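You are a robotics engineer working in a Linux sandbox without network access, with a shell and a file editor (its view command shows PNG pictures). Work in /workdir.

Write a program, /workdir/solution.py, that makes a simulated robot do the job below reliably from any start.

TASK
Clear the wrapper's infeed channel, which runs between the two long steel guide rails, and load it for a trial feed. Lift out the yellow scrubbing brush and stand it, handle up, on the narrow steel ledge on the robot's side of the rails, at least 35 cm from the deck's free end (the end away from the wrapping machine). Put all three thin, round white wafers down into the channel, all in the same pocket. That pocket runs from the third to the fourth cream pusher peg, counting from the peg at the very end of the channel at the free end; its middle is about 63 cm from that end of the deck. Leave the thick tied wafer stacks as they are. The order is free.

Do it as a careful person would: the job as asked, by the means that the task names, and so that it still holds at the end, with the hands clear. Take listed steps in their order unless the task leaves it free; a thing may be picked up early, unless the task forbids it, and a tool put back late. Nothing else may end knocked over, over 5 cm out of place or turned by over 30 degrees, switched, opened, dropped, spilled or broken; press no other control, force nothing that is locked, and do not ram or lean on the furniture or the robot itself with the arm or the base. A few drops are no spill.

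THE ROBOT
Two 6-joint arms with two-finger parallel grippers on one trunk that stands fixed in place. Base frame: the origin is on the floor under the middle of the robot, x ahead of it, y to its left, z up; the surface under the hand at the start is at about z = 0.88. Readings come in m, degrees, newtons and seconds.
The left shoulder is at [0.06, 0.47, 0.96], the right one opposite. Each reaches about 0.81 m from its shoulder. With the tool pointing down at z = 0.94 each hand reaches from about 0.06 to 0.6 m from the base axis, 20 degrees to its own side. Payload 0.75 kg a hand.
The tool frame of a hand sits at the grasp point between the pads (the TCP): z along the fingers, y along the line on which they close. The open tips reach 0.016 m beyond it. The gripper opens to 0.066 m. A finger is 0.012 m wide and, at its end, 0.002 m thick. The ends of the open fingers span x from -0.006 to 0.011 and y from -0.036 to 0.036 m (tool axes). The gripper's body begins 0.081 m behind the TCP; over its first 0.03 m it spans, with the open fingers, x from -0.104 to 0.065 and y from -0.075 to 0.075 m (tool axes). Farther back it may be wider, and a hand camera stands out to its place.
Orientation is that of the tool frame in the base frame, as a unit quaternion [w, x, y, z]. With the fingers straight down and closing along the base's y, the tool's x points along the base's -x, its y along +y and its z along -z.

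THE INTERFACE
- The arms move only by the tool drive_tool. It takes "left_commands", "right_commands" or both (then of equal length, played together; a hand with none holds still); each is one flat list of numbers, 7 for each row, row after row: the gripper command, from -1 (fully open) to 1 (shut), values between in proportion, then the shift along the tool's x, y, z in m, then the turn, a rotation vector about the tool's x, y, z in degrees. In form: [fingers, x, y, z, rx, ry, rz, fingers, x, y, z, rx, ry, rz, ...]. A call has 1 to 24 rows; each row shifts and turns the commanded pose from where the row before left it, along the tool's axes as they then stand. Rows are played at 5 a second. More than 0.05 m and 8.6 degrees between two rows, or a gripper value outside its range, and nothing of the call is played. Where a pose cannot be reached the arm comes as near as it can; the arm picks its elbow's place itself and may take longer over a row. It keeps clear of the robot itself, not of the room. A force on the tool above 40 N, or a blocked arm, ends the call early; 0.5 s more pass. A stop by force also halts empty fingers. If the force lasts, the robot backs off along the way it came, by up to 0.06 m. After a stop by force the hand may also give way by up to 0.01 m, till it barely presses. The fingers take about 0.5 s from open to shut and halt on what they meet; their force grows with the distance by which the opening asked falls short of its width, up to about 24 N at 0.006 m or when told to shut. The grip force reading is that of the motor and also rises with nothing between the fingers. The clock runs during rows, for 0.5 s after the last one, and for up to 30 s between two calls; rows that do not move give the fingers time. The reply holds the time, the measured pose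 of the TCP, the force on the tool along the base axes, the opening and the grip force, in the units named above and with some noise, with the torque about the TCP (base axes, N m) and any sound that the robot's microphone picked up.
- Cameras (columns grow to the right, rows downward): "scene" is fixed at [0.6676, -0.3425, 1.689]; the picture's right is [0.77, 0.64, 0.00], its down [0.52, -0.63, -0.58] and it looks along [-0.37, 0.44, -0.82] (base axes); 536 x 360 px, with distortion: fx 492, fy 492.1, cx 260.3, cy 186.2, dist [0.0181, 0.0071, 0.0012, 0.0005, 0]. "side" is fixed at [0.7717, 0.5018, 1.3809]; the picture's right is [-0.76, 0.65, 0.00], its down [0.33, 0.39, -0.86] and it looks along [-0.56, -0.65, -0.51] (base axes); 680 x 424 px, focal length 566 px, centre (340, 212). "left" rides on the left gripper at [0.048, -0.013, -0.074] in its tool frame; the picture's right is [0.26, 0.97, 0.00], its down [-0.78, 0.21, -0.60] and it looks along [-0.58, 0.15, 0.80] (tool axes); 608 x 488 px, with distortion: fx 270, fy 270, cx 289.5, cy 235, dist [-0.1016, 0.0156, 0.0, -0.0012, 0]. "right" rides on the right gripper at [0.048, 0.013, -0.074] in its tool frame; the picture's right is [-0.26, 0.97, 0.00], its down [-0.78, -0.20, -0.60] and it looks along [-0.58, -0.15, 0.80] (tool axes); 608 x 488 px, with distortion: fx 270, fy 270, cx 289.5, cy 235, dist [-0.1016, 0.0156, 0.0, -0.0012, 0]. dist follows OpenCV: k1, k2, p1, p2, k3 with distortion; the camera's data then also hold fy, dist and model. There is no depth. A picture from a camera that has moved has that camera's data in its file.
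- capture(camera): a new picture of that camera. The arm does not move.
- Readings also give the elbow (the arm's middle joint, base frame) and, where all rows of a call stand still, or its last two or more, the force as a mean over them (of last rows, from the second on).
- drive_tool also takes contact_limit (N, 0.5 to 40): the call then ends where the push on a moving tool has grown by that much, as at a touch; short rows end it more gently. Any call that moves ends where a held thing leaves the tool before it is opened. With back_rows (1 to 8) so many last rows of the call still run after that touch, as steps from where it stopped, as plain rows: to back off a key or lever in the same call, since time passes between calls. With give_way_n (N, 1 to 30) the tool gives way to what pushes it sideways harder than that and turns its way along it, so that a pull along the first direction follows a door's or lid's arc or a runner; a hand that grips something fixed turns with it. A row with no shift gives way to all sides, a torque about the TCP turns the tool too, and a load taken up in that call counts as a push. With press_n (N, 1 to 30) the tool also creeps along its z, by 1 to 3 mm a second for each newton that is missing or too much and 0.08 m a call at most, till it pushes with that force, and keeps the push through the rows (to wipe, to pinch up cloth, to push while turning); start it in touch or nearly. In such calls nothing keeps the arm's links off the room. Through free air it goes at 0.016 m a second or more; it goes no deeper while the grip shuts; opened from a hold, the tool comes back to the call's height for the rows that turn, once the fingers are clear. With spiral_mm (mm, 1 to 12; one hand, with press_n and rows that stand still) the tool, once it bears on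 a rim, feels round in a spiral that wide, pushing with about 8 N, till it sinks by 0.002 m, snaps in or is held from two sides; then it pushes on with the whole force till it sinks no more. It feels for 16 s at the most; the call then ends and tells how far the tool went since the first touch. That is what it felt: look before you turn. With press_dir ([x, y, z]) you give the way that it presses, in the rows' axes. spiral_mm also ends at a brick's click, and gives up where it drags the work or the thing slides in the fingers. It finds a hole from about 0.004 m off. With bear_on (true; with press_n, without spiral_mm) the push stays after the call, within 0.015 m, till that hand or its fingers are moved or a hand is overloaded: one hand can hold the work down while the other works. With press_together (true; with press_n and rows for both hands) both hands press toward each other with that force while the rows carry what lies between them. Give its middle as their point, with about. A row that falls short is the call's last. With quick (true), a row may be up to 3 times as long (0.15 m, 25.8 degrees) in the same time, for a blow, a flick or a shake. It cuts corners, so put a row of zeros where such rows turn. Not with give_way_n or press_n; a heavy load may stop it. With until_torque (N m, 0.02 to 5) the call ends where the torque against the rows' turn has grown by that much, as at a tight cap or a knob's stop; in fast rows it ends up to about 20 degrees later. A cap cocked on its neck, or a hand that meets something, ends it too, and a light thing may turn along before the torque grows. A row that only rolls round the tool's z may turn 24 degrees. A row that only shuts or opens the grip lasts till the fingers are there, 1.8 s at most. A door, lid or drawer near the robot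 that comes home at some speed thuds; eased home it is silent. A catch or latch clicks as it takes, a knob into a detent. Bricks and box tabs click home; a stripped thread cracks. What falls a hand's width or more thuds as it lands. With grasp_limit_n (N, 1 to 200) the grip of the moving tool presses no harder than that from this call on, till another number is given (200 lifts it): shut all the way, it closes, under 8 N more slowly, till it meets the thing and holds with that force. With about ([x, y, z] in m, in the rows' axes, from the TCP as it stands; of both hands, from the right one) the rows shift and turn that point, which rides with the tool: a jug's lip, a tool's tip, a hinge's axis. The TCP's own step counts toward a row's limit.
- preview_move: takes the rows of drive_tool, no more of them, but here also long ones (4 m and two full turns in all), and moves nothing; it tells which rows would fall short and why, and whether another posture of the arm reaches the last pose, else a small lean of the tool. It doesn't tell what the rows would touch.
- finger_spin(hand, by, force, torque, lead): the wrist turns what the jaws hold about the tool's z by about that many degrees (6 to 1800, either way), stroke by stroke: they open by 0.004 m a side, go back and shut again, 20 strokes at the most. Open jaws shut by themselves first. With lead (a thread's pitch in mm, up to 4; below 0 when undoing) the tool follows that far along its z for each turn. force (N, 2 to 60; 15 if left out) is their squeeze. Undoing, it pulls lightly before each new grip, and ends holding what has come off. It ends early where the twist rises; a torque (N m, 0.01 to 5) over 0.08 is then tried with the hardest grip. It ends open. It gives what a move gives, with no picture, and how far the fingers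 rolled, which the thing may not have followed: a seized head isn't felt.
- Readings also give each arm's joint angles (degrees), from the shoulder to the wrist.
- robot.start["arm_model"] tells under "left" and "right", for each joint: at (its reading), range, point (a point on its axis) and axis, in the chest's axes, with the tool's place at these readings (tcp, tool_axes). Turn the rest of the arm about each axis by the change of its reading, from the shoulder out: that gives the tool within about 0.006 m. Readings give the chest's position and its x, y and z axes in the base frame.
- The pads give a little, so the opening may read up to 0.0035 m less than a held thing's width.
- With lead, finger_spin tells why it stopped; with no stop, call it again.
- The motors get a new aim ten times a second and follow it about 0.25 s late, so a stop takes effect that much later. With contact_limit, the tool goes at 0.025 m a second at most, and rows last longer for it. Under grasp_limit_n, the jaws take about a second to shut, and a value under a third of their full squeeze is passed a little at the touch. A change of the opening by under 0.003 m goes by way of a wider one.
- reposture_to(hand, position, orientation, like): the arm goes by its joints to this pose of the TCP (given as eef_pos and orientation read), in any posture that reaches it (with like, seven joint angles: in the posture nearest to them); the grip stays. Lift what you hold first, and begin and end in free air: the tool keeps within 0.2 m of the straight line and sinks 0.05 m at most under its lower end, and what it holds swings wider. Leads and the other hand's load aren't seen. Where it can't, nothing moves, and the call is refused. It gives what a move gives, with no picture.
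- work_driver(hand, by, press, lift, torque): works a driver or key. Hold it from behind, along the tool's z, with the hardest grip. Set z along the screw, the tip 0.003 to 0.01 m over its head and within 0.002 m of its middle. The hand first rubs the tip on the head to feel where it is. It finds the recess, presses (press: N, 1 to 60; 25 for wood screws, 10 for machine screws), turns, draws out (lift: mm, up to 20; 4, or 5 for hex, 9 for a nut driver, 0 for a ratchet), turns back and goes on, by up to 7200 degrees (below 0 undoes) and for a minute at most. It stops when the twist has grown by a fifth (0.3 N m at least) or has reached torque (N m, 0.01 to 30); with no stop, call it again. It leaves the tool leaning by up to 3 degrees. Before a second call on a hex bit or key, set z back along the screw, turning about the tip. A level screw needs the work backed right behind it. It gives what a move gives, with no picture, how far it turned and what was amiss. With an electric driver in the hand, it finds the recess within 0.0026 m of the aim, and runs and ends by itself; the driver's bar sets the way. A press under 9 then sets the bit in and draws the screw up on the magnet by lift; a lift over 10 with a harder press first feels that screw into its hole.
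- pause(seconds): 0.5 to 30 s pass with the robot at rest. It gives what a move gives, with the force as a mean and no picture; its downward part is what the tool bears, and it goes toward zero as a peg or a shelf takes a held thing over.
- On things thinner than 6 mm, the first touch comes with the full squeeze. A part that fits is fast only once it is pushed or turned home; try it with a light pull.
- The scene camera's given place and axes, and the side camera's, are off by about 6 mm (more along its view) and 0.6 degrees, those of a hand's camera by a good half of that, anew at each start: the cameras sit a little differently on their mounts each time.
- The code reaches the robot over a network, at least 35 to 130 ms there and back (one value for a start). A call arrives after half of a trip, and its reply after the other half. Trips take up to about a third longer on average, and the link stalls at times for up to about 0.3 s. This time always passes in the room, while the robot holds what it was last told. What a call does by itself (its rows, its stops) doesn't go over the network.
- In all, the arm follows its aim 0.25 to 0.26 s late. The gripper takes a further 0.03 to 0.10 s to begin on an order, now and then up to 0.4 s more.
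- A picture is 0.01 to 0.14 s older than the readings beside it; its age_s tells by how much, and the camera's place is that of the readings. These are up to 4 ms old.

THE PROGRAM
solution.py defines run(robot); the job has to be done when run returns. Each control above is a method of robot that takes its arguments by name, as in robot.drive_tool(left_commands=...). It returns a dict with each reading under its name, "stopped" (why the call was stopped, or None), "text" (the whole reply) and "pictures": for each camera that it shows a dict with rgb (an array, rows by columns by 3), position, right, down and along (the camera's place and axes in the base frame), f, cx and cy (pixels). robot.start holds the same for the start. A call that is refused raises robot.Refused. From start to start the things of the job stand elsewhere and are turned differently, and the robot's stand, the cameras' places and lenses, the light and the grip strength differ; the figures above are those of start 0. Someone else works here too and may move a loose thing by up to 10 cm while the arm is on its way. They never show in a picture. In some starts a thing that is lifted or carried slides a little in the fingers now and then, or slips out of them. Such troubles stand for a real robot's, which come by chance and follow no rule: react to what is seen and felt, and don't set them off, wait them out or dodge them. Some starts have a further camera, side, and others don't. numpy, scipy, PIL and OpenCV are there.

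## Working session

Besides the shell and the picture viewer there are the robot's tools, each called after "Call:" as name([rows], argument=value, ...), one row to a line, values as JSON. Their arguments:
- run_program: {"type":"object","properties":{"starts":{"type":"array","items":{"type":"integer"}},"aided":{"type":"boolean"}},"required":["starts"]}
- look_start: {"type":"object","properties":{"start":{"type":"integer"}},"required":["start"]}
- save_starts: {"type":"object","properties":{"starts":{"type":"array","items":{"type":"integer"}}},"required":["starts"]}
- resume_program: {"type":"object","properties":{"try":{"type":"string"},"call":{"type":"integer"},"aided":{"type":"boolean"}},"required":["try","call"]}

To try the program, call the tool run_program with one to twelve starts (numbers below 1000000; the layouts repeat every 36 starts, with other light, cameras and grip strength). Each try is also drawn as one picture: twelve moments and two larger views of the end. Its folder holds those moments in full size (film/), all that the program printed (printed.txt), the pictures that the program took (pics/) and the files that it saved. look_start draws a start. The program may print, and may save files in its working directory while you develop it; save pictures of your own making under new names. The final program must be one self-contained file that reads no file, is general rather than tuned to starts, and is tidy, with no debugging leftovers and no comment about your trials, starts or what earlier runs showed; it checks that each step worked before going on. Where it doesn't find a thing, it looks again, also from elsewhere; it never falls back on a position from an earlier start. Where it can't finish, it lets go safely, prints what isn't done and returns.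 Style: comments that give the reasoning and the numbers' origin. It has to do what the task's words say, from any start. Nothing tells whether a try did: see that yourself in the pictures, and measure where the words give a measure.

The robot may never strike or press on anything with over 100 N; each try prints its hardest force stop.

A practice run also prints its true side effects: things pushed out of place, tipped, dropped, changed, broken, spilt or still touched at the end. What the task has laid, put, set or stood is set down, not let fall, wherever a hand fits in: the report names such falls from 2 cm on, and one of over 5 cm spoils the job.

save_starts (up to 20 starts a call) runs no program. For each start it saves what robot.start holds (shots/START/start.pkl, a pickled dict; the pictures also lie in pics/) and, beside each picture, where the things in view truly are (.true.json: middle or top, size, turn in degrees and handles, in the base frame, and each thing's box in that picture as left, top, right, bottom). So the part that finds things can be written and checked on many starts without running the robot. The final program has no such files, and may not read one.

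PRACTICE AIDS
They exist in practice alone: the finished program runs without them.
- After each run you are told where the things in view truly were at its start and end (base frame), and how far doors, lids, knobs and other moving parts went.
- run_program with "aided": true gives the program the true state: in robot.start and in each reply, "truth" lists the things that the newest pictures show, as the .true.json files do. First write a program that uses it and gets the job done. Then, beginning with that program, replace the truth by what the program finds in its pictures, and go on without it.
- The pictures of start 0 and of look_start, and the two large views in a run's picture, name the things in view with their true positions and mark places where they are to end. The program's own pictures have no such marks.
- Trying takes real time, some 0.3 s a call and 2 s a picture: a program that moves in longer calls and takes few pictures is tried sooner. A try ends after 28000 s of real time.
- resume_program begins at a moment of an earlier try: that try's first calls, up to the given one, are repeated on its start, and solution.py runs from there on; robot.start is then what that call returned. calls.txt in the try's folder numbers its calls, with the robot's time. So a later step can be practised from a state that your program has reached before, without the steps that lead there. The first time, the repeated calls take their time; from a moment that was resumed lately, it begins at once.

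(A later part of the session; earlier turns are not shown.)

```bash
cd /workdir; cat dev/mk.sh; cat dev/ed.py; wc -l src/*.py; cat src/p7.py
```

```text
#!/bin/bash
cd /workdir; cat src/p[1-9].py > solution.py; [ "$1" = final ] || cat dev/dbg.py >> solution.py; python3 -c "import ast;ast.parse(open('solution.py').read())"
def sub(f,a,b):
    f='/workdir/src/'+f+'.py' if '/' not in f else f
    s=open(f).read(); assert s.count(a)==1,(f,a,s.count(a)); open(f,'w').write(s.replace(a,b))
def between(f,a,b,new):
    f='/workdir/src/'+f+'.py'; s=open(f).read(); i=s.index(a); j=s.index(b,i) if b else len(s); open(f,'w').write(s[:i]+new+s[j:])
   225 src/p1.py
   241 src/p2.py
   160 src/p3.py
   267 src/p4.py
    74 src/p5.py
   243 src/p6.py
   272 src/p7.py
   379 src/p8.py
    79 src/p9.py
  1940 total


# --------------------------------------------------------------------------
# The brush
# --------------------------------------------------------------------------

BRUSH_MIN_Y = FREE_END + 0.35 + 0.082       # from here on all of it is over 35 cm from the free end
BRUSH_ROOM = 0.082 + WAFER_R + 0.035        # from its middle to that of a wafer well past its end
BRUSH_CLEAR = 0.028     # over the rail or the deck: the arm may sag, and the handle slide, by 10 mm each
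RAIL_GAP = 0.026        # the brush is stood this far from the rail
OUTER_LANE = -0.25      # a wafer here rests well on the deck and passes the standing brush

HANDLE_WIDTH, BODY_WIDTH = 0.022, 0.038     # between the pads: across the handle; from bristle tips to back

# A way to hold the brush: the tool's pose, the brush's pose in the tool's axes (hold), the width between
# the pads and the opening beforehand. Costs are in units of one wafer that has to be slid aside.
Grip = collections.namedtuple("Grip", "cost tool hold width opening")


def grip_for(width):
    return 1 - 2 * width / OPENING


def clear_path(arm, poses, skin, boxes, margin):
    """Joint path through the poses if all are within reach, with some to spare, and clear by margin."""
    path = arm.solve_all(poses)
    if (path is not None and all(Q_LOW[2] + 4 < q[2] < Q_HIGH[2] - 3 and q[4] > 22 for q in path)
            and all(arm.gap(q, skin, boxes) >= margin for q in path)):
        return path
    return None


def tool_for(pose, hold):
    """The tool's pose when the brush, held so, has this pose."""
    R = pose[1] @ hold[1].T
    return pose[0] - R @ hold[0], R


def brush_for(tool, hold):
    return tool[0] + tool[1] @ hold[0], tool[1] @ hold[1]


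def release_width(grip):
    """A finger that lies under the bristles has only 4 mm to open into."""
    return 0.048 if grip.width == HANDLE_WIDTH else BODY_WIDTH + 0.008


def backed_off(p, R, distance=0.045):
    return p - R[:, 2] * distance, R


def resting(x, y, z, R):
    """Pose of the brush with its middle over (x, y) and its lowest point at z."""
    return at_height([x, y] - R[:2, 2] * BRUSH_MIDDLE, z - (BRUSH_SKIN @ R[2]).min()), R


class BrushWork(Watch):
    """Lifts the brush, also from where it may have fallen, and stands it on the ledge."""

    def __init__(self, robot):
        super().__init__(robot)
        self.brush_set_down = False     # one that has slipped out is taken up again, however it has landed

    def brush_stands(self):
        """Whether it was set down, and is seen to stand lengthwise on the ledge, far enough from the free end."""
        if not (self.brush_set_down and self.brush_measured):
            return False
        p, R = self.brush
        return (R[2, 2] > 0.98 and abs(R[1, 0]) > 0.9 and abs(p[2] - DECK) < 0.01
                and (p + BRUSH_SKIN @ R.T)[:, 1].min() > self.y0 + FREE_END + 0.352
                and EDGE + 0.075 < p[0] - self.cx < RAIL_FOOT - 0.03)

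    def in_brush_way(self, y):
        """The wafers on the ledge that lie level with the brush's place at y."""
        return [w for w in self.wafers if abs(w[1] - y) < BRUSH_ROOM - 0.015 and self.surface(w)[0] == DECK]

    def brush_spots(self):
        """Places along the ledge with their costs; the best are free, and away from the pocket and the loading."""
        def cost(y):
            busy = np.clip(y, min(self.y0, 0) - 0.03, max(self.y0, 0) + 0.03)
            behind = sum((w[1] - y) * (y - busy) > 0 for w in self.wafers)
            return (len(self.in_brush_way(y)) + 0.3 * behind
                    + 80 * max(0.0, 0.25 - abs(y - busy)) ** 2 + abs(y - self.y0))
        return {y: cost(y) for y in self.y0 + np.arange(BRUSH_MIN_Y + 0.025, 0.46, 0.02)}

    def make_room(self, wafer, y):
        """Slide a wafer past the end of the brush's place at y, or at least out beside it."""
        outer = self.cx + OUTER_LANE
        toward = np.sign(self.y0 / 2 - y)
        past = [(x, y + toward * (BRUSH_ROOM + more)) for more in (0, 0.04) for x in (outer, wafer[0])]
        return (self.slide_to(wafer, past) or wafer[0] < outer + 0.007
                or self.slide_to(wafer, [(outer, wafer[1] + dy) for dy in (0, 0.04, -0.04, 0.09, -0.09)]))

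    def brush_grips(self):
        """All grips that leave the open hand clear of the brush and the machine.

        The handle is taken as deep between the pads as may be, so that it stays there if it slides.
        A brush that lies on its side has its handle on the deck, and is taken by its upper edge instead.
        """
        p, R = self.brush
        along, boxes = R[:, 0], self.boxes(brush=False)
        across = unit(np.cross(along, UP))
        down = np.cross(along, across)
        edge = R[:, 1] * np.copysign(1, R[2, 1])

        def clear(tcp, tool, opening, margin):
            hand, body = (tcp + skin @ tool.T for skin in (hand_skin(opening), BODY))
            return (box_gap((hand - p) @ R, BRUSH_BOXES[:1]) > 0.002 and box_gap(hand, boxes) > margin
                    and box_gap((body - p) @ R, BRUSH_BOXES[1:]) > 0.003)

        for lean, flip in itertools.product((0, 15, -15, 30, -30, 42, -42, 52, -52), (1, -1)):
            ahead = along * np.tan(np.radians(lean))
            for slant in (0, 12, -12, 18, -18, 24, -24, 34, -34):
                z = unit(ahead + across * np.tan(np.radians(slant)) + down)
                tool = frame(z, flip * np.cross(z, along))
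                # 13 mm are left free on each side of the handle; only 7 where it leans on a rail.
                for (opening, margin), depth in itertools.product(((0.048, 0.006), (0.036, 0.002)),
                                                                  np.arange(0.016, -0.011, -0.004)):
                    tcp = p + R[:, 2] * BRUSH_HANDLE + z * depth
                    if clear(tcp, tool, opening, margin):
                        # What counts is how far it may slide before it is out. Between slanted
                        # jaws it also rolls as it slides; and the camera sees more from the high side.
                        spare = (depth + TIP) * np.cos(np.radians(lean))
                        cost = (150 * (0.078 - spare - opening) + abs(lean) / 100 + abs(slant) / 20 - tool[2, 0] / 4)
                        yield Grip(cost, (tcp, tool), ((p - tcp) @ tool, tool.T @ R), HANDLE_WIDTH, opening)
                        break
            # The closing jaws turn the brush square to themselves, so they may start a little askew.
            for askew in (0, 15, -15) if edge[2] > 0.5 else ():
                square, offset = frame(ahead - edge, flip * R[:, 2]), R[:, 2] * BODY_WIDTH / 2 + edge * 0.018
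                tcp, tool = p + offset, matrix(along * askew) @ square
                if clear(tcp, tool, 0.058, 0.006):
                    yield Grip(1.5 + abs(lean) / 50 + abs(askew) / 15, (tcp, tool),
                               (-offset @ square, square.T @ R), BODY_WIDTH, 0.058)

    def brush_stances(self, grip):
        """Ways to set the brush down: (cost, x, axes). The best is upright, lengthwise and near the rail."""
        R = grip.tool[1] @ grip.hold[1]
        # Held by the handle and pressed down at over 20 degrees, it would roll over. With a finger
        # under its bristles it cannot be set down flat, but from 24 degrees it rights itself.
        tilts = (0, 12, -12) if grip.width == HANDLE_WIDTH else (24, -24)
        stances = [((skew / 12) ** 2 + abs(tilt) / 5, turn(2, heading + skew) @ turn(0, tilt))
                   for heading, skew, tilt in itertools.product((90, -90), (0, 18, -18, 36, -36), tilts)]
        if grip.width == BODY_WIDTH:
            # It is righted most easily with its handle away from the robot, so it may be laid like that first.
            laid = [turn(2, swing) @ R for swing in range(-150, 181, 30)]
            stances += [(25 - 10 * stance[0, 2], stance) for stance in laid if stance[0, 2] > R[0, 2] + 0.5]
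        for (cost, stance), nearer in itertools.product(stances, (0, 0.045)):
            x = self.cx + RAIL_FOOT - RAIL_GAP - ((BRUSH_SKIN - UP * BRUSH_MIDDLE) @ stance[0]).max() - nearer
            if x > self.cx + EDGE + 0.055:
                yield cost + np.linalg.norm(rotvec(stance @ R.T)) / 45 + 60 * nearer, x, stance

    def plan_legs(self, arm, grip, x, y, stance):
        """Joint paths that take the brush up, across to the ledge, along it, and nearly down; or None."""
        boxes = self.boxes(brush=False)
        end = tool_for(resting(x, y, DECK, stance), grip.hold)
        if not clear_path(arm, [end, backed_off(*end)], hand_skin(release_width(grip)), boxes, 0.003):
            return None
        p, R = brush_for(grip.tool, grip.hold)
        middle, lowest = (p + R[:, 2] * BRUSH_MIDDLE)[:2], (p + BRUSH_SKIN @ R.T)[:, 2].min()
        swing = rotvec(stance @ R.T)
        scale = np.array([1, 1, 1.4, 0.003 * np.linalg.norm(swing) + 1e-6])    # 6 degrees count as 18 mm
        for floor, early in itertools.product((DECK, RAIL_TOP), (1, 0.5, 0)):
            # Each key is x and y of the brush's middle, its lowest z, and the share of its turn.
            start, lifted = [*middle, lowest, 0], [*middle, max(lowest + 0.001, floor + BRUSH_CLEAR), 0]
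            across = [x, middle[1], floor + BRUSH_CLEAR, early]
            # Should it slip out, it had better not be high; once it has its stance it fits beside the rail.
            low = [x, middle[1], DECK + BRUSH_CLEAR, 1] if early == 1 else across
            over, down = [x, y, DECK + BRUSH_CLEAR, 1], [x, y, DECK + 0.014, 1]
            legs = [[resting(*key[:3], matrix(swing * key[3]) @ R)
                     for key in subdivide(keys * scale, 0.018)[1:] / scale]
                    for keys in map(np.array, ([start, lifted], [lifted, across, low], [low, over], [over, down]))]
            tools = [tool_for(pose, grip.hold) for leg in legs for pose in leg]
            path = arm.solve_all([grip.tool] + tools) and clear_path(arm, tools, hand_skin(grip.width), boxes, 0.003)
            if path and all(box_gap(bp + BRUSH_SKIN @ bR.T, boxes) > 0.008 for leg in legs[1:] for bp, bR in leg):
                return np.split(np.array(path), np.cumsum([len(leg) for leg in legs[:-1]]))
        return None

    def brush_moves(self, grips, spots):
        """The feasible moves, cheapest first, with one of the grips (arm, Grip) to one of the spots."""
        # Far over on the other arm's side, an arm is too stretched to feel the brush touch down.
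        options = [(grip.cost + cost + spots[y] + 15 * max(0.0, -y * arm.side - 0.05), arm, grip, x, y, stance)
                   for arm, grip in grips for cost, x, stance in self.brush_stances(grip) for y in spots]
        for _, arm, grip, x, y, stance in sorted(options, key=lambda option: option[0]):
            if y in spots and (legs := self.plan_legs(arm, grip, x, y, stance)):
                yield arm, grip, y, legs

    def brush_approach(self, arm, grip):
        """Joints from which to look at the brush, those at this grip and those with the brush lifted; or None."""
        (p, R), (bp, bR) = grip.tool, self.brush
        points = bp + BRUSH_SKIN @ bR.T
        floor = RAIL_TOP if points[:, 0].max() > self.cx + RAIL_FOOT else DECK
        poses = [(p - R[:, 2] * 0.06 + UP * 0.02, R), (p, R), (p + UP * (floor + BRUSH_CLEAR - points[:, 2].min()), R)]
        return clear_path(arm, poses, hand_skin(grip.opening), self.boxes(brush=False), 0.002)

    def choose_brush_move(self, spots):
        """The arm, the grip and the spot; wafers that are in the way there are slid aside."""
        grips = [(arm, grip._replace(cost=grip.cost + max(0.0, STRETCHED - path[-1][2]) / 15))
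                 for grip in self.brush_grips() for arm in self.arms if (path := self.brush_approach(arm, grip))]
        for arm, grip, y, _ in self.brush_moves(grips, spots):
            if all(self.make_room(wafer, y) for wafer in self.in_brush_way(y)):
                return arm, grip, y
            del spots[y]
        raise Setback("the brush is out of reach")

    def take_brush(self, arm, grip):
        self.go(arm, self.brush_approach(arm, grip)[0], grip=-1)
        self.brush_measured = False
        for short, step in ((0.035, 0.015), (0.0, 0.008)):
            # It may have been moved meanwhile, so what shows of it from here has to be where it should.
            match, count = brush_overlap(self.snap(arm), *self.brush)
            if match < 0.4 * count:
                raise Setback("the brush is not where it was")
            arm.line(backed_off(*grip.tool, short)[0], step=step, grip=grip_for(grip.opening))
            arm.settle(0.003)
        self.brush_set_down = False
        arm.set_grip(1, touching=True)
        if abs(arm.width - grip.width) > 0.007:
            raise Setback("the jaws did not close on the brush as meant")

    def watch_grip(self, arm, grip):
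        """Look at the brush in hand; returns the grip, renewed if it has plainly shifted between the pads."""
        if arm.width < grip.width / 2:
            raise Setback("the brush slipped out")
        p, R = fit_held_brush(self.snap(arm), grip.hold)
        # The fit is good to about 3 mm and 5 degrees, which is up to 9 mm at the bristles.
        shift = np.linalg.norm(p - grip.hold[0] + BRUSH_SKIN @ (R - grip.hold[1]).T, axis=1).max()
        return grip._replace(tool=arm.pose(arm.target), hold=(p, R)) if shift > 0.012 else grip

    def carry_brush(self, spots):
        arm, grip, y = self.choose_brush_move(spots)
        self.take_brush(arm, grip)
        spots = {other: 10 * abs(other - y) for other in spots if other == y or not self.in_brush_way(other)}
        planned, legs = None, []
        # Set down after it has rolled in the fingers, it would tip over. So it is looked at
        # after every leg; if it has shifted, the legs are planned anew and caught up with.
        for stage in range(7):
            if grip is not planned:
                move = next(self.brush_moves([(arm, grip)], spots), None)
                if move is None:
                    raise Setback("the brush cannot be carried on")
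                planned, legs = grip, move[3]
                arm.load = grip.hold[0] + BRUSH_SKIN @ grip.hold[1].T
            if not legs:
                break
            due = len(legs) - max(0, 3 - stage)
            try:
                arm.follow(np.vstack(legs[:due]))
            finally:
                self.brush = brush_for(arm.pose(), grip.hold)
            legs, grip = legs[due:], self.watch_grip(arm, grip)
        arm.touch_down(0.024)
        self.brush_set_down = True
        arm.let_go(grip_for(release_width(grip)))
        # Straight back, or a finger would hook the handle.
        arm.line(backed_off(*arm.pose(arm.target))[0], step=0.008)
        arm.withdraw(self.boxes())
        self.find_brush()

    def shift_brush(self):
        """Stand the brush elsewhere, since it may hide a wafer or bar its way."""
        self.find_brush()
        self.carry_brush({y: cost for y, cost in self.brush_spots().items() if abs(y - self.brush[0][1]) > 0.2})

    def move_brush(self):
        self.find_brush()
        # One that had to be set down askew takes a second move.
        for _ in range(2):
            if not self.brush_stands():
                self.search_ledge(3 - self.loaded, sides=1)
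                self.carry_brush(self.brush_spots())
        if not self.brush_stands():
            raise Setback("the brush does not stand on the ledge")
```

```bash
cd /workdir; cat src/p2.py
```

```text
# --------------------------------------------------------------------------
# One arm
# --------------------------------------------------------------------------

# Calibration of an arm: offsets of the six joints (degrees), their flex under
# the arm's weight (degrees per m of lever), the camera's turn (degrees) and
# shift (m) on its mount, and the shoulder's shift (m). SPREAD is how far each is
# expected to stray: the task gives 2 to 6 degrees for the tool, mostly in the rolls.
OFFSET, FLEX, CAM_TURN, CAM_SHIFT, BASE = slice(0, 6), slice(6, 8), slice(8, 11), slice(11, 14), slice(14, 17)
SPREAD = np.array([1, 1, 1, 3, 1.5, 3, 1, 1, 0.4, 0.4, 0.4] + [0.0008] * 3 + [0.008, 0.004, 0.003])

# The soft joints rest short of their aim: by the sag (degrees per m of lever),
# and against the way they last moved by friction, which grows with the load.
SAG = np.array([0, -2.5, -1.7, 0, 0, 0])
FRICTION = np.array([0.19, 0.45, 0.0, 0.25, 0.25, 0.19])
LOAD_FRICTION = np.array([0, 1.25, 1.6, 0, 0, 0])
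STRETCHED = 50      # with the elbow bent less than this, friction reads as 30 N or more


class Arm:
    """Moves one arm along joint paths, in terms of where the tool truly is."""

    def __init__(self, robot, name):
        self.robot, self.name = robot, name
        self.side = 1 if name == "left" else -1
        self.cal = np.zeros(len(SPREAD))
        self.cal_prior = np.zeros(len(SPREAD))
        self.grip = -1.0
        self.load = None            # points on the thing in hand, in tool axes
        self.parted_at = None       # where the last such thing left the hand
        self.white_level = 0.0
        self.read(robot.start)
        self.rest_here()
        # The camera's nominal place and axes in the tool frame.
        picture = robot.start["pictures"][name]
        R = Rotation.from_quat(np.roll(robot.start[name + "_orientation"], -1)).as_matrix()
        self.eye = R.T @ (np.asarray(picture["position"]) - robot.start[name + "_eef_pos"])
        self.eye_axes = R.T @ picture_axes(picture)

    def read(self, reply):
        self.q = np.delete(reply[self.name + "_joint angles"], 2)
        self.width = reply[self.name + "_grip_width"]

    def rest_here(self):
        """Take the robot's aim to be the one that holds the arm where it stands."""
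        self.target = self.q.copy()
        self.sent = self.q + SAG * levers(self.q)
        self.way = np.zeros(6)
        self.bias = np.zeros(6)

    def reanchor(self):
        """Rows only shift the robot's aim, so when a stop has changed that, it is set outright."""
        self.rest_here()
        p, R = forward(self.side, self.sent)
        orientation = np.roll(Rotation.from_matrix(R).as_quat(), 1)
        try:
            self.read(self.robot.reposture_to(hand=self.name, position=p.tolist(), orientation=orientation.tolist(),
                                              like=np.insert(self.sent, 2, 0.0).tolist()))
        except self.robot.Refused as refusal:
            print(f"The aim of the {self.name} arm could not be set:", refusal)

    def error(self, q, cal):
        """True joint angles less their readings."""
        return cal[OFFSET] + levers(q) * np.r_[0, cal[FLEX], 0, 0, 0]

    def pose(self, q=None, cal=None):
        """True tool pose at these readings (by default the present ones)."""
        q = self.q if q is None else q
        cal = self.cal if cal is None else cal
        p, R = forward(self.side, q + self.error(q, cal))
        return p + cal[BASE], R

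    def solve(self, p, R):
        """Readings at which the tool truly has this pose, or None."""
        q = inverse(self.side, np.asarray(p) - self.cal[BASE], R)
        if q is None or np.any(q < Q_LOW) or np.any(q > Q_HIGH):
            return None
        return q - self.error(q - self.cal[OFFSET], self.cal)

    def solve_all(self, poses):
        """Joint path through the poses; None if one is out of reach or a joint would wrap round."""
        path = []
        for p, R in poses:
            q = self.solve(p, R)
            if q is None or (path and np.abs(q - path[-1]).max() > 90):
                return None
            path.append(q)
        return path

    def gap(self, q, skin, boxes):
        """Clearance of the hand (skin, in tool axes) and the forearm from the boxes."""
        p, R = self.pose(q)
        _, elbow, wrist, _ = links(self.side, q)
        return min(box_gap(p + skin @ R.T, boxes), box_gap(np.linspace(elbow, wrist, 6), boxes) - 0.045)

    def steps(self, a, b, shift, angle):
        """Joint steps from a (left out) to b that each move the tool by no more than this."""
        for n in itertools.count(1):
            path = np.linspace(a, b, n + 1)
            p, R = forward(self.side, path)
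            turns = rotvec(R[:-1].transpose(0, 2, 1) @ R[1:])
            if (np.linalg.norm(np.diff(p, axis=0), axis=1).max() < shift
                    and np.linalg.norm(turns, axis=1).max() < angle):
                return list(path[1:])

    def overshoot(self, q):
        """The aim at which the joints come to rest at q."""
        lever = levers(q)
        return q + SAG * lever + self.bias + self.way * (FRICTION + LOAD_FRICTION * np.abs(lever))

    def follow(self, path, grip=None, rest=1, touching=False, retries=2):
        """Drive through joint targets, aiming past them by sag and friction.

        The grip changes evenly on the way. In free air what is left of the miss
        is learnt; when touching, the miss is the push and is left alone.
        """
        before, sent = self.q, [self.sent]
        grips = np.linspace(self.grip, self.grip if grip is None else grip, len(path) + 1)[1:]
        rows = []
        for q, self.grip in zip(path, grips):
            way, self.way = self.way, np.clip(self.way + (q - self.target) * 10, -1, 1)
            # A joint that turns back stands still till its slack is taken up, and the tool
            # would dip by centimetres meanwhile; so the slack is taken up first.
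            turns_back = np.abs(self.way - way)[1:3].max() > 1 and np.abs(q - self.target)[1:3].max() > 1.5
            for stage in [self.target] * int(turns_back) + [q]:
                for step in self.steps(sent[-1], self.overshoot(stage), 0.049, 8.5):    # a row's limits
                    (p0, R0), (p1, R1) = forward(self.side, sent[-1]), forward(self.side, step)
                    rows.append([self.grip, *(R0.T @ (p1 - p0)), *rotvec(R0.T @ R1)])
                    sent.append(step)
            self.target = q
        rows += [[self.grip, 0, 0, 0, 0, 0, 0]] * rest
        for first in range(0, len(rows), 24):
            commands = [float(v) for row in rows[first:first + 24] for v in row]
            try:
                reply = self.robot.drive_tool(**{self.name + "_commands": commands})
            except self.robot.Refused as refusal:
                self.target = self.q.copy()
                raise Setback(f"the {self.name} arm refused a move: {refusal}") from refusal
            self.read(reply)
            self.sent = sent[min(first + 24, len(sent) - 1)]
            stop = reply["stopped"] or ("could not take a pose" if "out of reach" in reply["text"] else None)
            if stop:
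                self.reanchor()
                # In a stretched arm the joints' friction alone may read as the 40 N that stop a move.
                if retries and not touching and self.q[2] < STRETCHED and "force" in stop:
                    nearest = np.abs(np.array(path) - self.q).max(axis=1).argmin()
                    return self.follow(path[nearest:], rest=rest, retries=retries - 1)
                raise Setback(f"the {self.name} arm {stop}")
        if not touching:
            miss = self.target - self.q
            if np.abs(miss).max() > 8:
                self.reanchor()
                raise Setback(f"the {self.name} arm fell short of its aim")
            self.bias += 0.5 * miss * ((np.abs(self.q - before) > 0.25) & (np.abs(self.way) > 0.99))

    def line(self, p, R=None, step=0.02, **how):
        """Straight move of the tool from its present aim, by step a row."""
        p0, R0 = self.pose(self.target)
        swing = np.zeros(3) if R is None else rotvec(R0.T @ R)
        n = int(max(1, np.ceil(np.linalg.norm(p - p0) / step), np.ceil(np.linalg.norm(swing) / 6)))
        path = self.solve_all([(p0 + (p - p0) * t, R0 @ matrix(swing * t)) for t in np.arange(1, n + 1) / n])
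        if path is None:
            raise Setback(f"the {self.name} arm cannot reach that far")
        self.follow(path, **how)

    def settle(self, tolerance=0.0015):
        """Nudge the first three joints till the tool is at its aim."""
        for _ in range(3):
            p = self.pose()[0]
            miss = self.pose(self.target)[0] - p
            if np.linalg.norm(miss) < tolerance:
                return
            slopes = (self.pose(self.q + np.eye(6)[:3])[0] - p).T
            # Damped by 1 mm a degree: along a stretched arm a small miss would take a large turn.
            nudge = np.r_[np.linalg.solve(slopes.T @ slopes + 1e-6 * np.eye(3), slopes.T @ miss), 0, 0, 0]
            nudge[np.abs(nudge) < 0.08] = 0
            self.bias += self.sent - self.overshoot(self.target) + 0.9 * nudge
            self.way = np.where(nudge, np.sign(nudge), self.way)
            self.follow([self.target], touching=True)

    def set_grip(self, grip, touching=False, rows=1):
        # The robot breaks off rows that stand still once a push has bent the tool 3 degrees off its aim.
        easy = self.q + SAG * levers(self.q)
        strain = np.linalg.norm(rotvec(forward(self.side, self.sent)[1].T @ forward(self.side, easy)[1]))
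        if strain > 2.5:
            self.bias += (easy - self.sent) * (1 - 2.0 / strain)
        self.follow([self.target] * rows, grip=grip, rest=3, touching=touching)

    def let_go(self, grip):
        """Open slowly, so that what is held settles rather than drops; and note where that was."""
        if self.load is not None:
            p, R = self.pose()
            self.parted_at, self.load = p + R @ self.load.mean(axis=0), None
        self.set_grip(grip, touching=True, rows=8)

    def touch_down(self, farthest):
        """Sink by small steps till the hand lags because its load is borne; then ease the push."""
        def lag():
            return self.pose()[0][2] - self.pose(self.target)[0][2]

        free = lag()
        for _ in range(round(farthest / 0.004)):
            self.line(self.pose(self.target)[0] - UP * 0.004, step=0.002, touching=True)
            if lag() > free + 0.006:        # friction alone holds it back by up to 4 mm
                self.line(self.pose()[0] - UP * 0.004, touching=True)
                break

    def lower(self, boxes):
        """Go straight down till the load, or else the hand, meets what is beneath."""
        p, R = self.pose(self.target)
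        points, drop = p + np.vstack([hand_skin(self.width), self.load]) @ R.T, 0.0
        while drop < 0.12 and box_gap(points - UP * drop, boxes) > 0:
            drop += 0.003
        self.line(p - UP * max(0.0, drop - 0.02), step=0.005, touching=True)
        self.touch_down(0.032)

    def withdraw(self, boxes):
        """Draw the hand 6 cm up and back, by the straight way that leaves most room."""
        p, R = self.pose(self.target)
        skin, options = hand_skin(self.width), []
        for back, near, length in itertools.product((0.5, 0, 1.5, 4), (0, 0.5, 1.5), (0.06, 0.035)):
            shift = unit(UP - R[:, 2] * back + unit(SHOULDER * [1, self.side, 1] - p) * near) * length
            path = self.solve_all([(p + shift * t, R) for t in (0.15, 0.3, 0.6, 1.0)])
            if path is not None:
                room = sum(min(self.gap(q, skin, boxes), 0.02) for q in path) + length - 0.004 * near
                options.append((-round(room, 3), len(options), shift))
        if options:
            self.line(p + min(options)[2], step=0.012)

    def travel(self, q, boxes, grip=None):
        """Go to q by the joints with an empty hand, arching over whatever is in the way."""
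        skin = hand_skin(OPENING)
        wanted = min(0.03, self.gap(self.target, skin, boxes) - 0.004, self.gap(q, skin, boxes) - 0.004)
        for arch in (0, 6, 12, 20, 30, 45):
            path = np.array([self.target] + self.steps(self.target, q, 0.035, 7.5))
            path[:, 1] -= arch * np.sin(np.linspace(0, np.pi, len(path)))
            if all(self.gap(step, skin, boxes) >= wanted for step in path[1:]):
                return self.follow(path[1:], grip=grip)
        raise Setback(f"the {self.name} arm has no free way")
```

```bash
cd /workdir; cat src/p9.py; cat dev/t38.py; cat dev/dbg.py; cat dev/sum.sh
```

```text
# --------------------------------------------------------------------------
# The job
# --------------------------------------------------------------------------

class Job(BrushWork, WaferWork):
    """The steps in their order. Each checks its own result and raises Setback if it is not as meant."""

    def recover(self):
        """Get the working hand up and free; what it still holds is first lowered till it is borne."""
        arm = self.active
        if arm is None:
            return
        if arm.load is not None and arm.width > 0.0012:
            boxes = self.boxes(brush=arm.width < 0.012)
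            try:
                arm.lower(boxes)
            except Setback as setback:
                print("Setback:", setback)
        if arm.grip > 0 and arm.width > 0.0012:
            arm.let_go(grip_for(min(arm.width + 0.024, OPENING)))
        elif arm.load is not None:
            arm.let_go(1)
        arm.withdraw(self.boxes())

    def attempt(self, step, tries):
        """Do a step, taking it up again after a setback; returns whether it went through."""
        for tried in range(tries + 1):
            try:
                if tried:
                    self.recover()
                if tried < tries:
                    step()
                    return True
            except Setback as setback:
                print("Setback:", setback)
        return False

    def pocket_is_clear(self):
        """Whether the brush is known to be out of the channel and off the rails."""
        return self.brush_measured and self.brush[0][0] - self.cx < RAIL_FOOT

    def review(self):
        """Look over the finished work: a wafer that still lies outside is not in the pocket."""
        self.wafers = []
        self.search_ledge(1, sides=1)
        self.loaded = min(self.loaded, 3 - len(self.wafers))
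        if self.loaded and not self.pile_seen:
            self.pile_seen = self.lies_in_pocket(self.loaded)
        self.find_brush()

    def left_to_do(self):
        left = []
        if not self.brush_stands():
            left.append("the brush has not been stood on the ledge")
        if self.loaded < 3:
            left.append(f"the pocket lacks {3 - self.loaded} of the three wafers")
        if self.loaded and not self.pile_seen:
            left.append("the wafer laid last was not seen to lie flat in the pocket")
        return left


def run(robot):
    job = Job(robot)
    if job.attempt(job.survey, 3):
        for round_ in range(3):
            if round_ == 1 and job.loaded < 3 and job.brush_stands():
                job.attempt(job.shift_brush, 1)
            if not job.brush_stands():
                job.attempt(job.move_brush, 4)
            for _ in range(6):
                if job.loaded == 3 or not job.pocket_is_clear() or not job.attempt(job.load_wafer, 4):
                    break
            if job.attempt(job.review, 2) and not job.left_to_do():
                break
    job.attempt(job.park, 3)
    left = job.left_to_do()
    print("Not done: " + "; ".join(left) + "." if left else "Done.")
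from off import *
J,V,log=loadrun('/workdir/runs/035_start776342')
J.brush=S.brush_pose(np.array([0.553,-0.027,0.922,90.5,0,0])); J.brush_measured=True
arm,grip,y=J.choose_brush_move(J.brush_spots()); print(arm.name,grip.tool[1][:,2],y)
legs=next(J.brush_moves([(arm,grip)],{y:0}))[3]; print([l[:,2].round(0) for l in legs])
arm.target=legs[0][-1]
p,R=S.fit_held_brush(V[60],grip.hold); g=grip._replace(tool=arm.pose(arm.target),hold=(p,R))
bp,bR=S.brush_for(g.tool,g.hold); print('lowest',(bp+S.BRUSH_SKIN@bR.T)[:,2].min(),bR[:,2])
load=p+S.BRUSH_SKIN@R.T; boxes=J.boxes(brush=False)
print([round(min(arm.gap(q,load,boxes) for q in l),4) for l in legs[1:]])
t=time.time(); m=next(J.brush_moves([(arm,g)],{y:0}),None); print(m is not None,time.time()-t)


# ======== dev only ========
import functools as _ft, pickle as _pk, time as _tm, traceback as _tb
np.set_printoptions(precision=4, suppress=True, linewidth=200)
_G = dict(depth=0, clock=0.0, n=0, job=None, views=[])
def _fmt(v):
    if isinstance(v, Arm): return v.name
    if isinstance(v, View): return 'V%d' % getattr(v, 'n', -1)
    if isinstance(v, np.ndarray): return str(v) if v.size <= 6 else '<%s>' % (v.shape,)
    if isinstance(v, (list, tuple)): return '[' + ','.join(map(_fmt, v)) + ']' if len(v) <= 4 else '[%d]' % len(v)
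    if isinstance(v, dict): return '{%d}' % len(v)
    if isinstance(v, float): return '%.4f' % v
    return str(v)
def _trace(cls, name, enter=True):
    f = getattr(cls, name, None)
    if f is None: return
    @_ft.wraps(f)
    def g(self, *a, **k):
        _G['job'] = self
        if enter: print('%6.1f #%d' % (_G['clock'], _G['n']), ' ' * _G['depth'] + '>' + name, *map(_fmt, a))
        _G['depth'] += 1
        try: r = f(self, *a, **k)
        finally: _G['depth'] -= 1
        if r is not None or not enter: print('%6.1f #%d' % (_G['clock'], _G['n']), ' ' * _G['depth'] + '<' + name, _fmt(r))
        if name == 'survey':
            print('cx y0', self.cx, self.y0, 'wafers', _fmt(self.wafers)); [print(a.name, a.cal.round(3)) for a in self.arms]
            _pk.dump(([a.cal for a in self.arms], self.cx, self.y0, self.wafers), open('state.pkl', 'wb'))
        if name == 'find_brush': print('   brush X %.3f' % ((self.brush[0] + self.brush[1][:, 2] * 0.042)[0] - self.cx), (self.brush[0] + self.brush[1][:, 2] * 0.042).round(3), self.brush[1][:, 0].round(2), self.brush[1][:, 2].round(2))
        return r
    setattr(cls, name, g)
for _n in 'survey move_brush carry_brush find_brush slide bring_to_edge pinch load_wafer recover search_ledge lay review account_for'.split(): _trace(Job, _n)
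for _n in 'find_wafer inset lies_in_pocket'.split(): _trace(Job, _n, False)
_bm = Job.brush_moves
def _bmoves(self, grips, spots):
    for m in _bm(self, grips, spots):
        a, g, y, legs = m; ep, eR = brush_for(a.pose(legs[-1][-1]), g.hold)
        print('   MOVE', a.name, 'w', g.width, 'op', g.opening, 'd%.0f' % (-1000 * (g.hold[0] + g.hold[1][:, 2] * 0.075)[2]), g.tool[1][:, 2].round(2), '->', ep.round(3), 'x', eR[:, 0].round(2), 'up', eR[:, 2].round(2), [len(l) for l in legs]); yield m
Job.brush_moves = _bmoves
_fhb = fit_held_brush
def fit_held_brush(view, hold):
    h = _fhb(view, hold); R = view.arm.pose(view.q)[1] @ h[1]
    print('   HELD up', R[:, 2].round(2), 'slide', ((h[0] + h[1][:, 2] * BRUSH_HANDLE - hold[0] - hold[1][:, 2] * BRUSH_HANDLE) * 1000).round(), 'w', view.arm.width); return h
_lay = Job.lay
def _dlay(self, held):
    arm = self.loader; self.snap(arm); p, R = arm.pose(); d = _G.get('d')
    W = [np.array(t['centre']) for t in _G.get('truth') or [] if t['name'] == 'single sago wafer' and 'centre' in t]
    if W:
        w = min(W, key=lambda w: np.linalg.norm(w - p)); print('   WHELD', (((w - p) @ R - [0, 0, held]) * 1000).round(), 'w', arm.width, self.lay_pose)
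    return _lay(self, held)
Job.lay = _dlay
class _Spy:
    def __init__(s, robot): s.r = robot; s.start = robot.start; s.Refused = robot.Refused; s.log = []; s.last = {}
    def truth(s, r):
        for t in r.get('truth') or []:
            if t['name'] in ('single sago wafer', 'scrubbing brush') and 'centre' in t:
                key = (t['name'], tuple(np.round(t['centre'], 3)))
                if key not in s.last: s.last[key] = 1; print('        TRUE', t['name'][-5:], np.array(t['centre']), 'tilt', t.get('tilt'), 'yaw', t.get('yaw'))
    def drive_tool(s, **k):
        r = s.r.drive_tool(**k); _G['n'] += 1; _G['clock'] = r['clock']; s.truth(r)
        s.log.append((_G['n'], k, {a: b for a, b in r.items() if a not in ('pictures',)}))
        if r['stopped']: print('   STOP #%d' % _G['n'], r['stopped'])
        if 'sound' in r and r['sound']: print('   SOUND #%d' % _G['n'], r['sound'])
        return r
    def reposture_to(s, **k):
        r = s.r.reposture_to(**k); _G['n'] += 1; print('   REANCHOR #%d' % _G['n'], r['stopped']); return r
    def capture(s, **k):
        r = s.r.capture(**k); _G['n'] += 1; s.truth(r); _G['truth'] = r.get('truth'); return r
_init = View.__init__
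def _vinit(self, picture, arm=None):
    _init(self, picture, arm); self.n = _G['n']
    _G['views'].append(dict(truth=_G.get('truth'), n=self.n, pic=picture, arm=arm and arm.name, width=arm and arm.width, level=arm and arm.white_level))
View.__init__ = _vinit
_run = run
def run(robot):
    spy = _Spy(robot)
    try: _run(spy)
    except Exception: print(_tb.format_exc())
    finally:
        _pk.dump((robot.start, _G['views'], spy.log), open('log.pkl', 'wb')); print('end %.0f s, %d calls' % (_G['clock'], _G['n']) + ' ' * 2600 + '.')
#!/bin/bash
for d in /workdir/runs/$1_*; do echo "== ${d##*/} $(grep -E '^(Done|Not done)' $d/printed.txt) $(grep -E '^end' $d/printed.txt | cut -c1-24)"; grep -E "Setback|STOP|Error|SOUND|not flat|glimpse|WHELD" $d/printed.txt | cut -c1-130 | uniq -c | head -${2:-12}; done
```

```bash
cd /workdir; cat src/p6.py
```

```text
# --------------------------------------------------------------------------
# What is where
# --------------------------------------------------------------------------

# Calibration views, for the left arm (y is mirrored for the right): the point looked at
# (X, y), the distance, where the camera should be from that point, and the hand's roll.
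# They vary height, slant and roll, since that is what tells the joints' offsets apart.
SURVEY = [((-0.21, 0.42), 0.32, (-0.03, 0.00), 0),
          ((0.00, 0.25), 0.30, (-0.08, 0.03), 0),
          ((-0.21, 0.15), 0.31, (0.00, 0.02), 0),
          ((-0.21, -0.08), 0.32, (-0.04, 0.12), -20),
          ((-0.21, 0.00), 0.25, (0.03, 0.12), -90),
          ((-0.21, 0.05), 0.22, (-0.15, 0.00), -90),
          ((-0.20, 0.10), 0.25, (-0.10, -0.02), 180),
          ((-0.20, 0.05), 0.28, (0.05, 0.10), 160)]


class Watch:
    """Keeps track, with the cameras, of the machine, the wafers and the brush."""

    def __init__(self, robot):
        self.robot = robot
        self.left, self.right = self.arms = [Arm(robot, "left"), Arm(robot, "right")]
        self.active = None          # the arm that is away from its parking place
        self.cx = self.y0 = None
        self.wafers = []            # centres of the wafers that lie flat on the ledge or the near rail
        self.loaded = 0             # how many are in the pocket
        self.brush = None           # its pose, while it is not in a hand
        self.brush_measured = False     # whether that pose was seen, or is only supposed

    def boxes(self, brush=True):
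        if self.y0 is None:
            return UNKNOWN_ROOM
        boxes = machine_boxes(self.cx, self.y0)
        if brush and self.brush is not None:
            p, R = self.brush
            parts = [p + part @ R.T for part in BRUSH_PARTS]
            boxes = np.vstack([boxes, [[part.min(axis=0), part.max(axis=0)] for part in parts]])
        return boxes

    def surface(self, centre):
        """Height of what a wafer lies on, and x of that surface's edge on the robot's side."""
        if centre[0] - self.cx > RAIL_FOOT - 0.015:
            return RAIL_TOP, self.cx + RAIL_FOOT
        return DECK, self.cx + EDGE

    def on_wafer(self, centre, offsets=0.0):
        """A lying wafer's centre, or points offset from it, at the height of its outline."""
        return at_height(centre + offsets, self.surface(centre)[0] + RIM - DECK)

    def go(self, arm, q, grip=None):
        """Travel with one arm; the other is parked first, so the two never share the room."""
        if self.active is not arm:
            self.park()
        self.active = arm
        arm.travel(q, self.boxes(), grip)

    def park(self):
        if self.active is not None:
            self.active.travel(PARK, self.boxes(), grip=-1)
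            self.active = None

    def snap(self, arm):
        return View(self.robot.capture(camera=arm.name)["pictures"][arm.name], arm)

    def look(self, arm, target, distance=0.28, offset=(0.0, 0.0), roll=None, unlike=(), grip=-1):
        """A picture of the target, or None if this arm cannot show it.

        The camera stands as near to offset from above the target as the arm allows,
        and away from where the views in unlike were taken.
        """
        def cost(option):
            q, eye, R = option
            c = np.linalg.norm((eye - target)[:2] - offset) / 0.05 + np.abs(q - arm.q).max() / 60
            if roll is not None:
                c += np.linalg.norm(R[:, 1] - aim(90 + roll * arm.side, 0)) / 0.2
            return c + sum(max(0.0, 0.12 - np.linalg.norm(eye - view.eye)) / 0.015 for view in unlike)

        target, skin, boxes = np.asarray(target, float), hand_skin(OPENING), self.boxes()
        for q, _, _ in sorted(viewpoints(arm, target, distance, (6, 18, 30, 42)), key=cost):
            if arm.gap(q, skin, boxes) > 0.035:
                self.go(arm, q, grip)
                return self.snap(arm)
        return None

    def look_with_either(self, target, **how):
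        """The same with the arm that is at work, or else the nearer one."""
        nearer = self.arms if target[1] > 0 else self.arms[::-1]
        at_work = [self.active] if self.active and target[1] * self.active.side > -0.08 else []
        for arm in at_work + nearer:
            view = self.look(arm, target, **how)
            if view is not None:
                return view
        raise Setback("neither camera can be brought to see there")

    def survey(self):
        """Calibrate both arms, and find the machine, the pocket and the wafers."""
        for arm in self.arms:
            arm.travel(PARK, UNKNOWN_ROOM, grip=-1)
        self.active = None
        rough, views = self.rough_centre_line()
        for arm in self.arms:
            for (X, y), distance, (dx, dy), roll in SURVEY:
                views.append(self.look(arm, [rough + X, y * arm.side, DECK], distance, (dx, dy * arm.side), roll))
        views = [view for view in views if view is not None]
        for arm in self.arms:
            shifts = [fit_mount(view) for view in views if view.arm is arm]
            arm.cal_prior[CAM_SHIFT] = arm.cal[CAM_SHIFT] = np.median(shifts, axis=0)
        for view in views:
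            view.refresh()
        # Wafers alone make the views agree well enough for the lines to be found.
        for gate in (0.05, 0.02):
            self.calibrate(views, rough, gate, None)
        cx = self.calibrate(views, find_centre_line(views, rough), 0.01, 0.012)

        # The pocket is believed only once the supposed free end has been looked at squarely.
        y0, _ = find_pocket(views, cx)
        for attempt in range(5):
            view = self.look(self.right, [cx - 0.21, y0 + FREE_END, DECK], 0.3, (0.0, 0.06), 0,
                             unlike=views[len(views) - attempt:])
            views += [view] if view is not None else []
            cx = self.calibrate(views, cx, 0.006, 0.004)
            supposed, (y0, sure) = y0, find_pocket(views, cx)
            if sure and abs(y0 - supposed) < 0.05:
                break
            view = self.look(self.right, [cx, y0 + PEGS[1], RAIL_TOP], 0.25, unlike=views[-4:])
            views += [view] if view is not None else []
        else:
            raise Setback("the pegs and the deck's free end were not made out")
        self.cx, self.y0 = cx, y0
        for view in views:
            self.note_wafers(view)

    def rough_centre_line(self):
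        """A first idea of cx from the brush, which lies in the channel; and the hand views it took."""
        patch, views = yellow_patch(View(self.robot.capture(camera="scene")["pictures"]["scene"])), []
        # 0.55 m ahead is as far as a hand camera can be brought over the bench.
        for arm, y in ((self.left, 0.15), (self.right, -0.15), (self.right, -0.45), (self.left, 0.45)):
            if patch is None:
                views.append(self.look(arm, [0.55, y, DECK], 0.36, (-0.15, 0.0), 0))
                patch = yellow_patch(views[-1]) if views[-1] is not None else None
        if patch is None:
            raise Setback("the brush and its channel were not found")
        return float(np.median(patch[:, 0])), views

    def calibrate(self, views, cx, wafer_gate, line_gate):
        """One round of the fit, with the wafers and lines that agree to within these gates; returns cx."""
        sightings = [(view, view.directions(at_height(centre + ring(4) * radius, RIM)))
                     for view in views for centre, radius in find_discs(view, cx + np.array([-0.32, -0.08]))]
        marks = [(view, view.directions(point), X)
                 for view in views for X in (EDGE, RAIL_FOOT) if line_gate
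                 for point in find_line(view, cx, X, line_gate)]
        if not marks and not sightings:
            return cx
        cx, miss = adjust(self.arms, views, *group(sightings, wafer_gate), marks, cx)
        if line_gate and (len(marks) < 30 or miss > 0.002):
            raise Setback("the pictures of the deck do not agree")
        return cx

    def note_wafers(self, view):
        """Bring the list of wafers up to date; returns those seen in this view."""
        seen = [centre for level, X in ((DECK, [EDGE - 0.005, RAIL_FOOT - 0.03]), (RAIL_TOP, [RAIL_FOOT, -WALL]))
                for centre, _ in find_discs(view, self.cx + np.array(X), level + RIM - DECK)
                if FREE_END < centre[1] - self.y0 < 0.6 and self.surface(centre)[0] == level]
        kept = []
        for centre in self.wafers:
            # A wafer is struck off when it shows a little way off, or when its place is plainly bare.
            face = view.look_up(view.white, self.on_wafer(centre, ring(12) * 0.02))
            bare = np.mean(face < WHITE - 0.1) > 0.4 and view.steepness(self.on_wafer(centre)) > 0.6
            if not bare and all(np.linalg.norm(centre - other) > 0.05 for other in seen):
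                kept.append(centre)
        self.wafers = kept + seen
        return seen

    def forget_wafer(self, near):
        self.wafers = [centre for centre in self.wafers if np.linalg.norm(centre - near) > 0.04]

    def find_wafer(self, arm, near, view=None):
        """Where the wafer supposed to be near this point is now, and the view that shows it."""
        tried = []
        for _ in range(4):
            if view is None:
                view = self.look(arm, self.on_wafer(near), 0.2, unlike=tried, grip=arm.grip)
            if view is None:
                break
            seen = [centre for centre in self.note_wafers(view) if np.linalg.norm(centre - near) < 0.04]
            if seen:
                return seen[0], view
            if not any(np.linalg.norm(centre - near) < 0.04 for centre in self.wafers):
                break
            tried, view = tried + [view], None      # in a lamp's glare: look from elsewhere
        self.forget_wafer(near)
        raise Setback("a wafer is not where it was")

    def search_ledge(self, wanted, sides=3):
        """Look along the ledge and the near rail, each time from another side, till this many wafers are known."""
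        for offset in ((0.0, 0.03), (-0.09, -0.08), (0.06, 0.1))[:sides]:
            for y in sorted((-0.55, -0.33, -0.11, 0.11, 0.33, 0.55), key=lambda y: abs(y + 0.01) + 0.5 * (y > 0)):
                if len(self.wafers) >= wanted:
                    return
                if FREE_END < y - self.y0 < 0.6:
                    target = [self.cx - 0.19, y, DECK]
                    self.note_wafers(self.look_with_either(target, distance=0.3, offset=offset, roll=0))

    def lies_in_pocket(self, count):
        """Whether the uppermost of count wafers is seen to lie flat in the pocket."""
        tried = []
        for _ in range(3):
            view = self.look_with_either([self.cx, self.y0, DECK], distance=0.24, unlike=tried)
            self.note_wafers(view)
            # Part of its rim is hidden by the near rail or lies against the wafers beneath.
            discs = find_discs(view, self.cx + np.array([-0.008, 0.008]), RIM + WAFER_T * (count - 1), 0.4, SHADED)
            if any(abs(x - self.cx) < 0.012 and abs(y - self.y0) < PEG_PITCH / 2 - 0.03 for (x, y), _ in discs):
                return True
            tried.append(view)
        return False

    def find_brush(self):
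        """Make sure that the brush is where it was; else find it, and measure it from two sides."""
        places = [] if self.brush is None else [self.brush[0][:2]]
        places += [[self.cx + X, self.y0 + Y] for Y in (0.0, -0.25, 0.25, 0.45, -0.5) for X in (0.0, -0.19)]
        for place in places:
            view = self.look_with_either(at_height(place, RAIL_TOP), distance=0.3, roll=0)
            if self.brush_measured:
                match, count = brush_overlap(view, *self.brush)
                if count > 2000 and match > 0.75 * count:
                    return
            self.brush_measured = False
            patch = yellow_patch(view)
            if patch is None:
                continue
            views = []
            for _ in range(3):
                views.append(self.look_with_either(patch.mean(axis=0), distance=0.26, unlike=views))
                pose, quality = fit_brush(views)
                if quality > 0.7 and pose[1][2, 2] == 1:        # standing; any other pose takes a third view
                    break
            if quality > 0.6:
                self.brush, self.brush_measured = pose, True
                return
        raise Setback("the brush was not found")
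```

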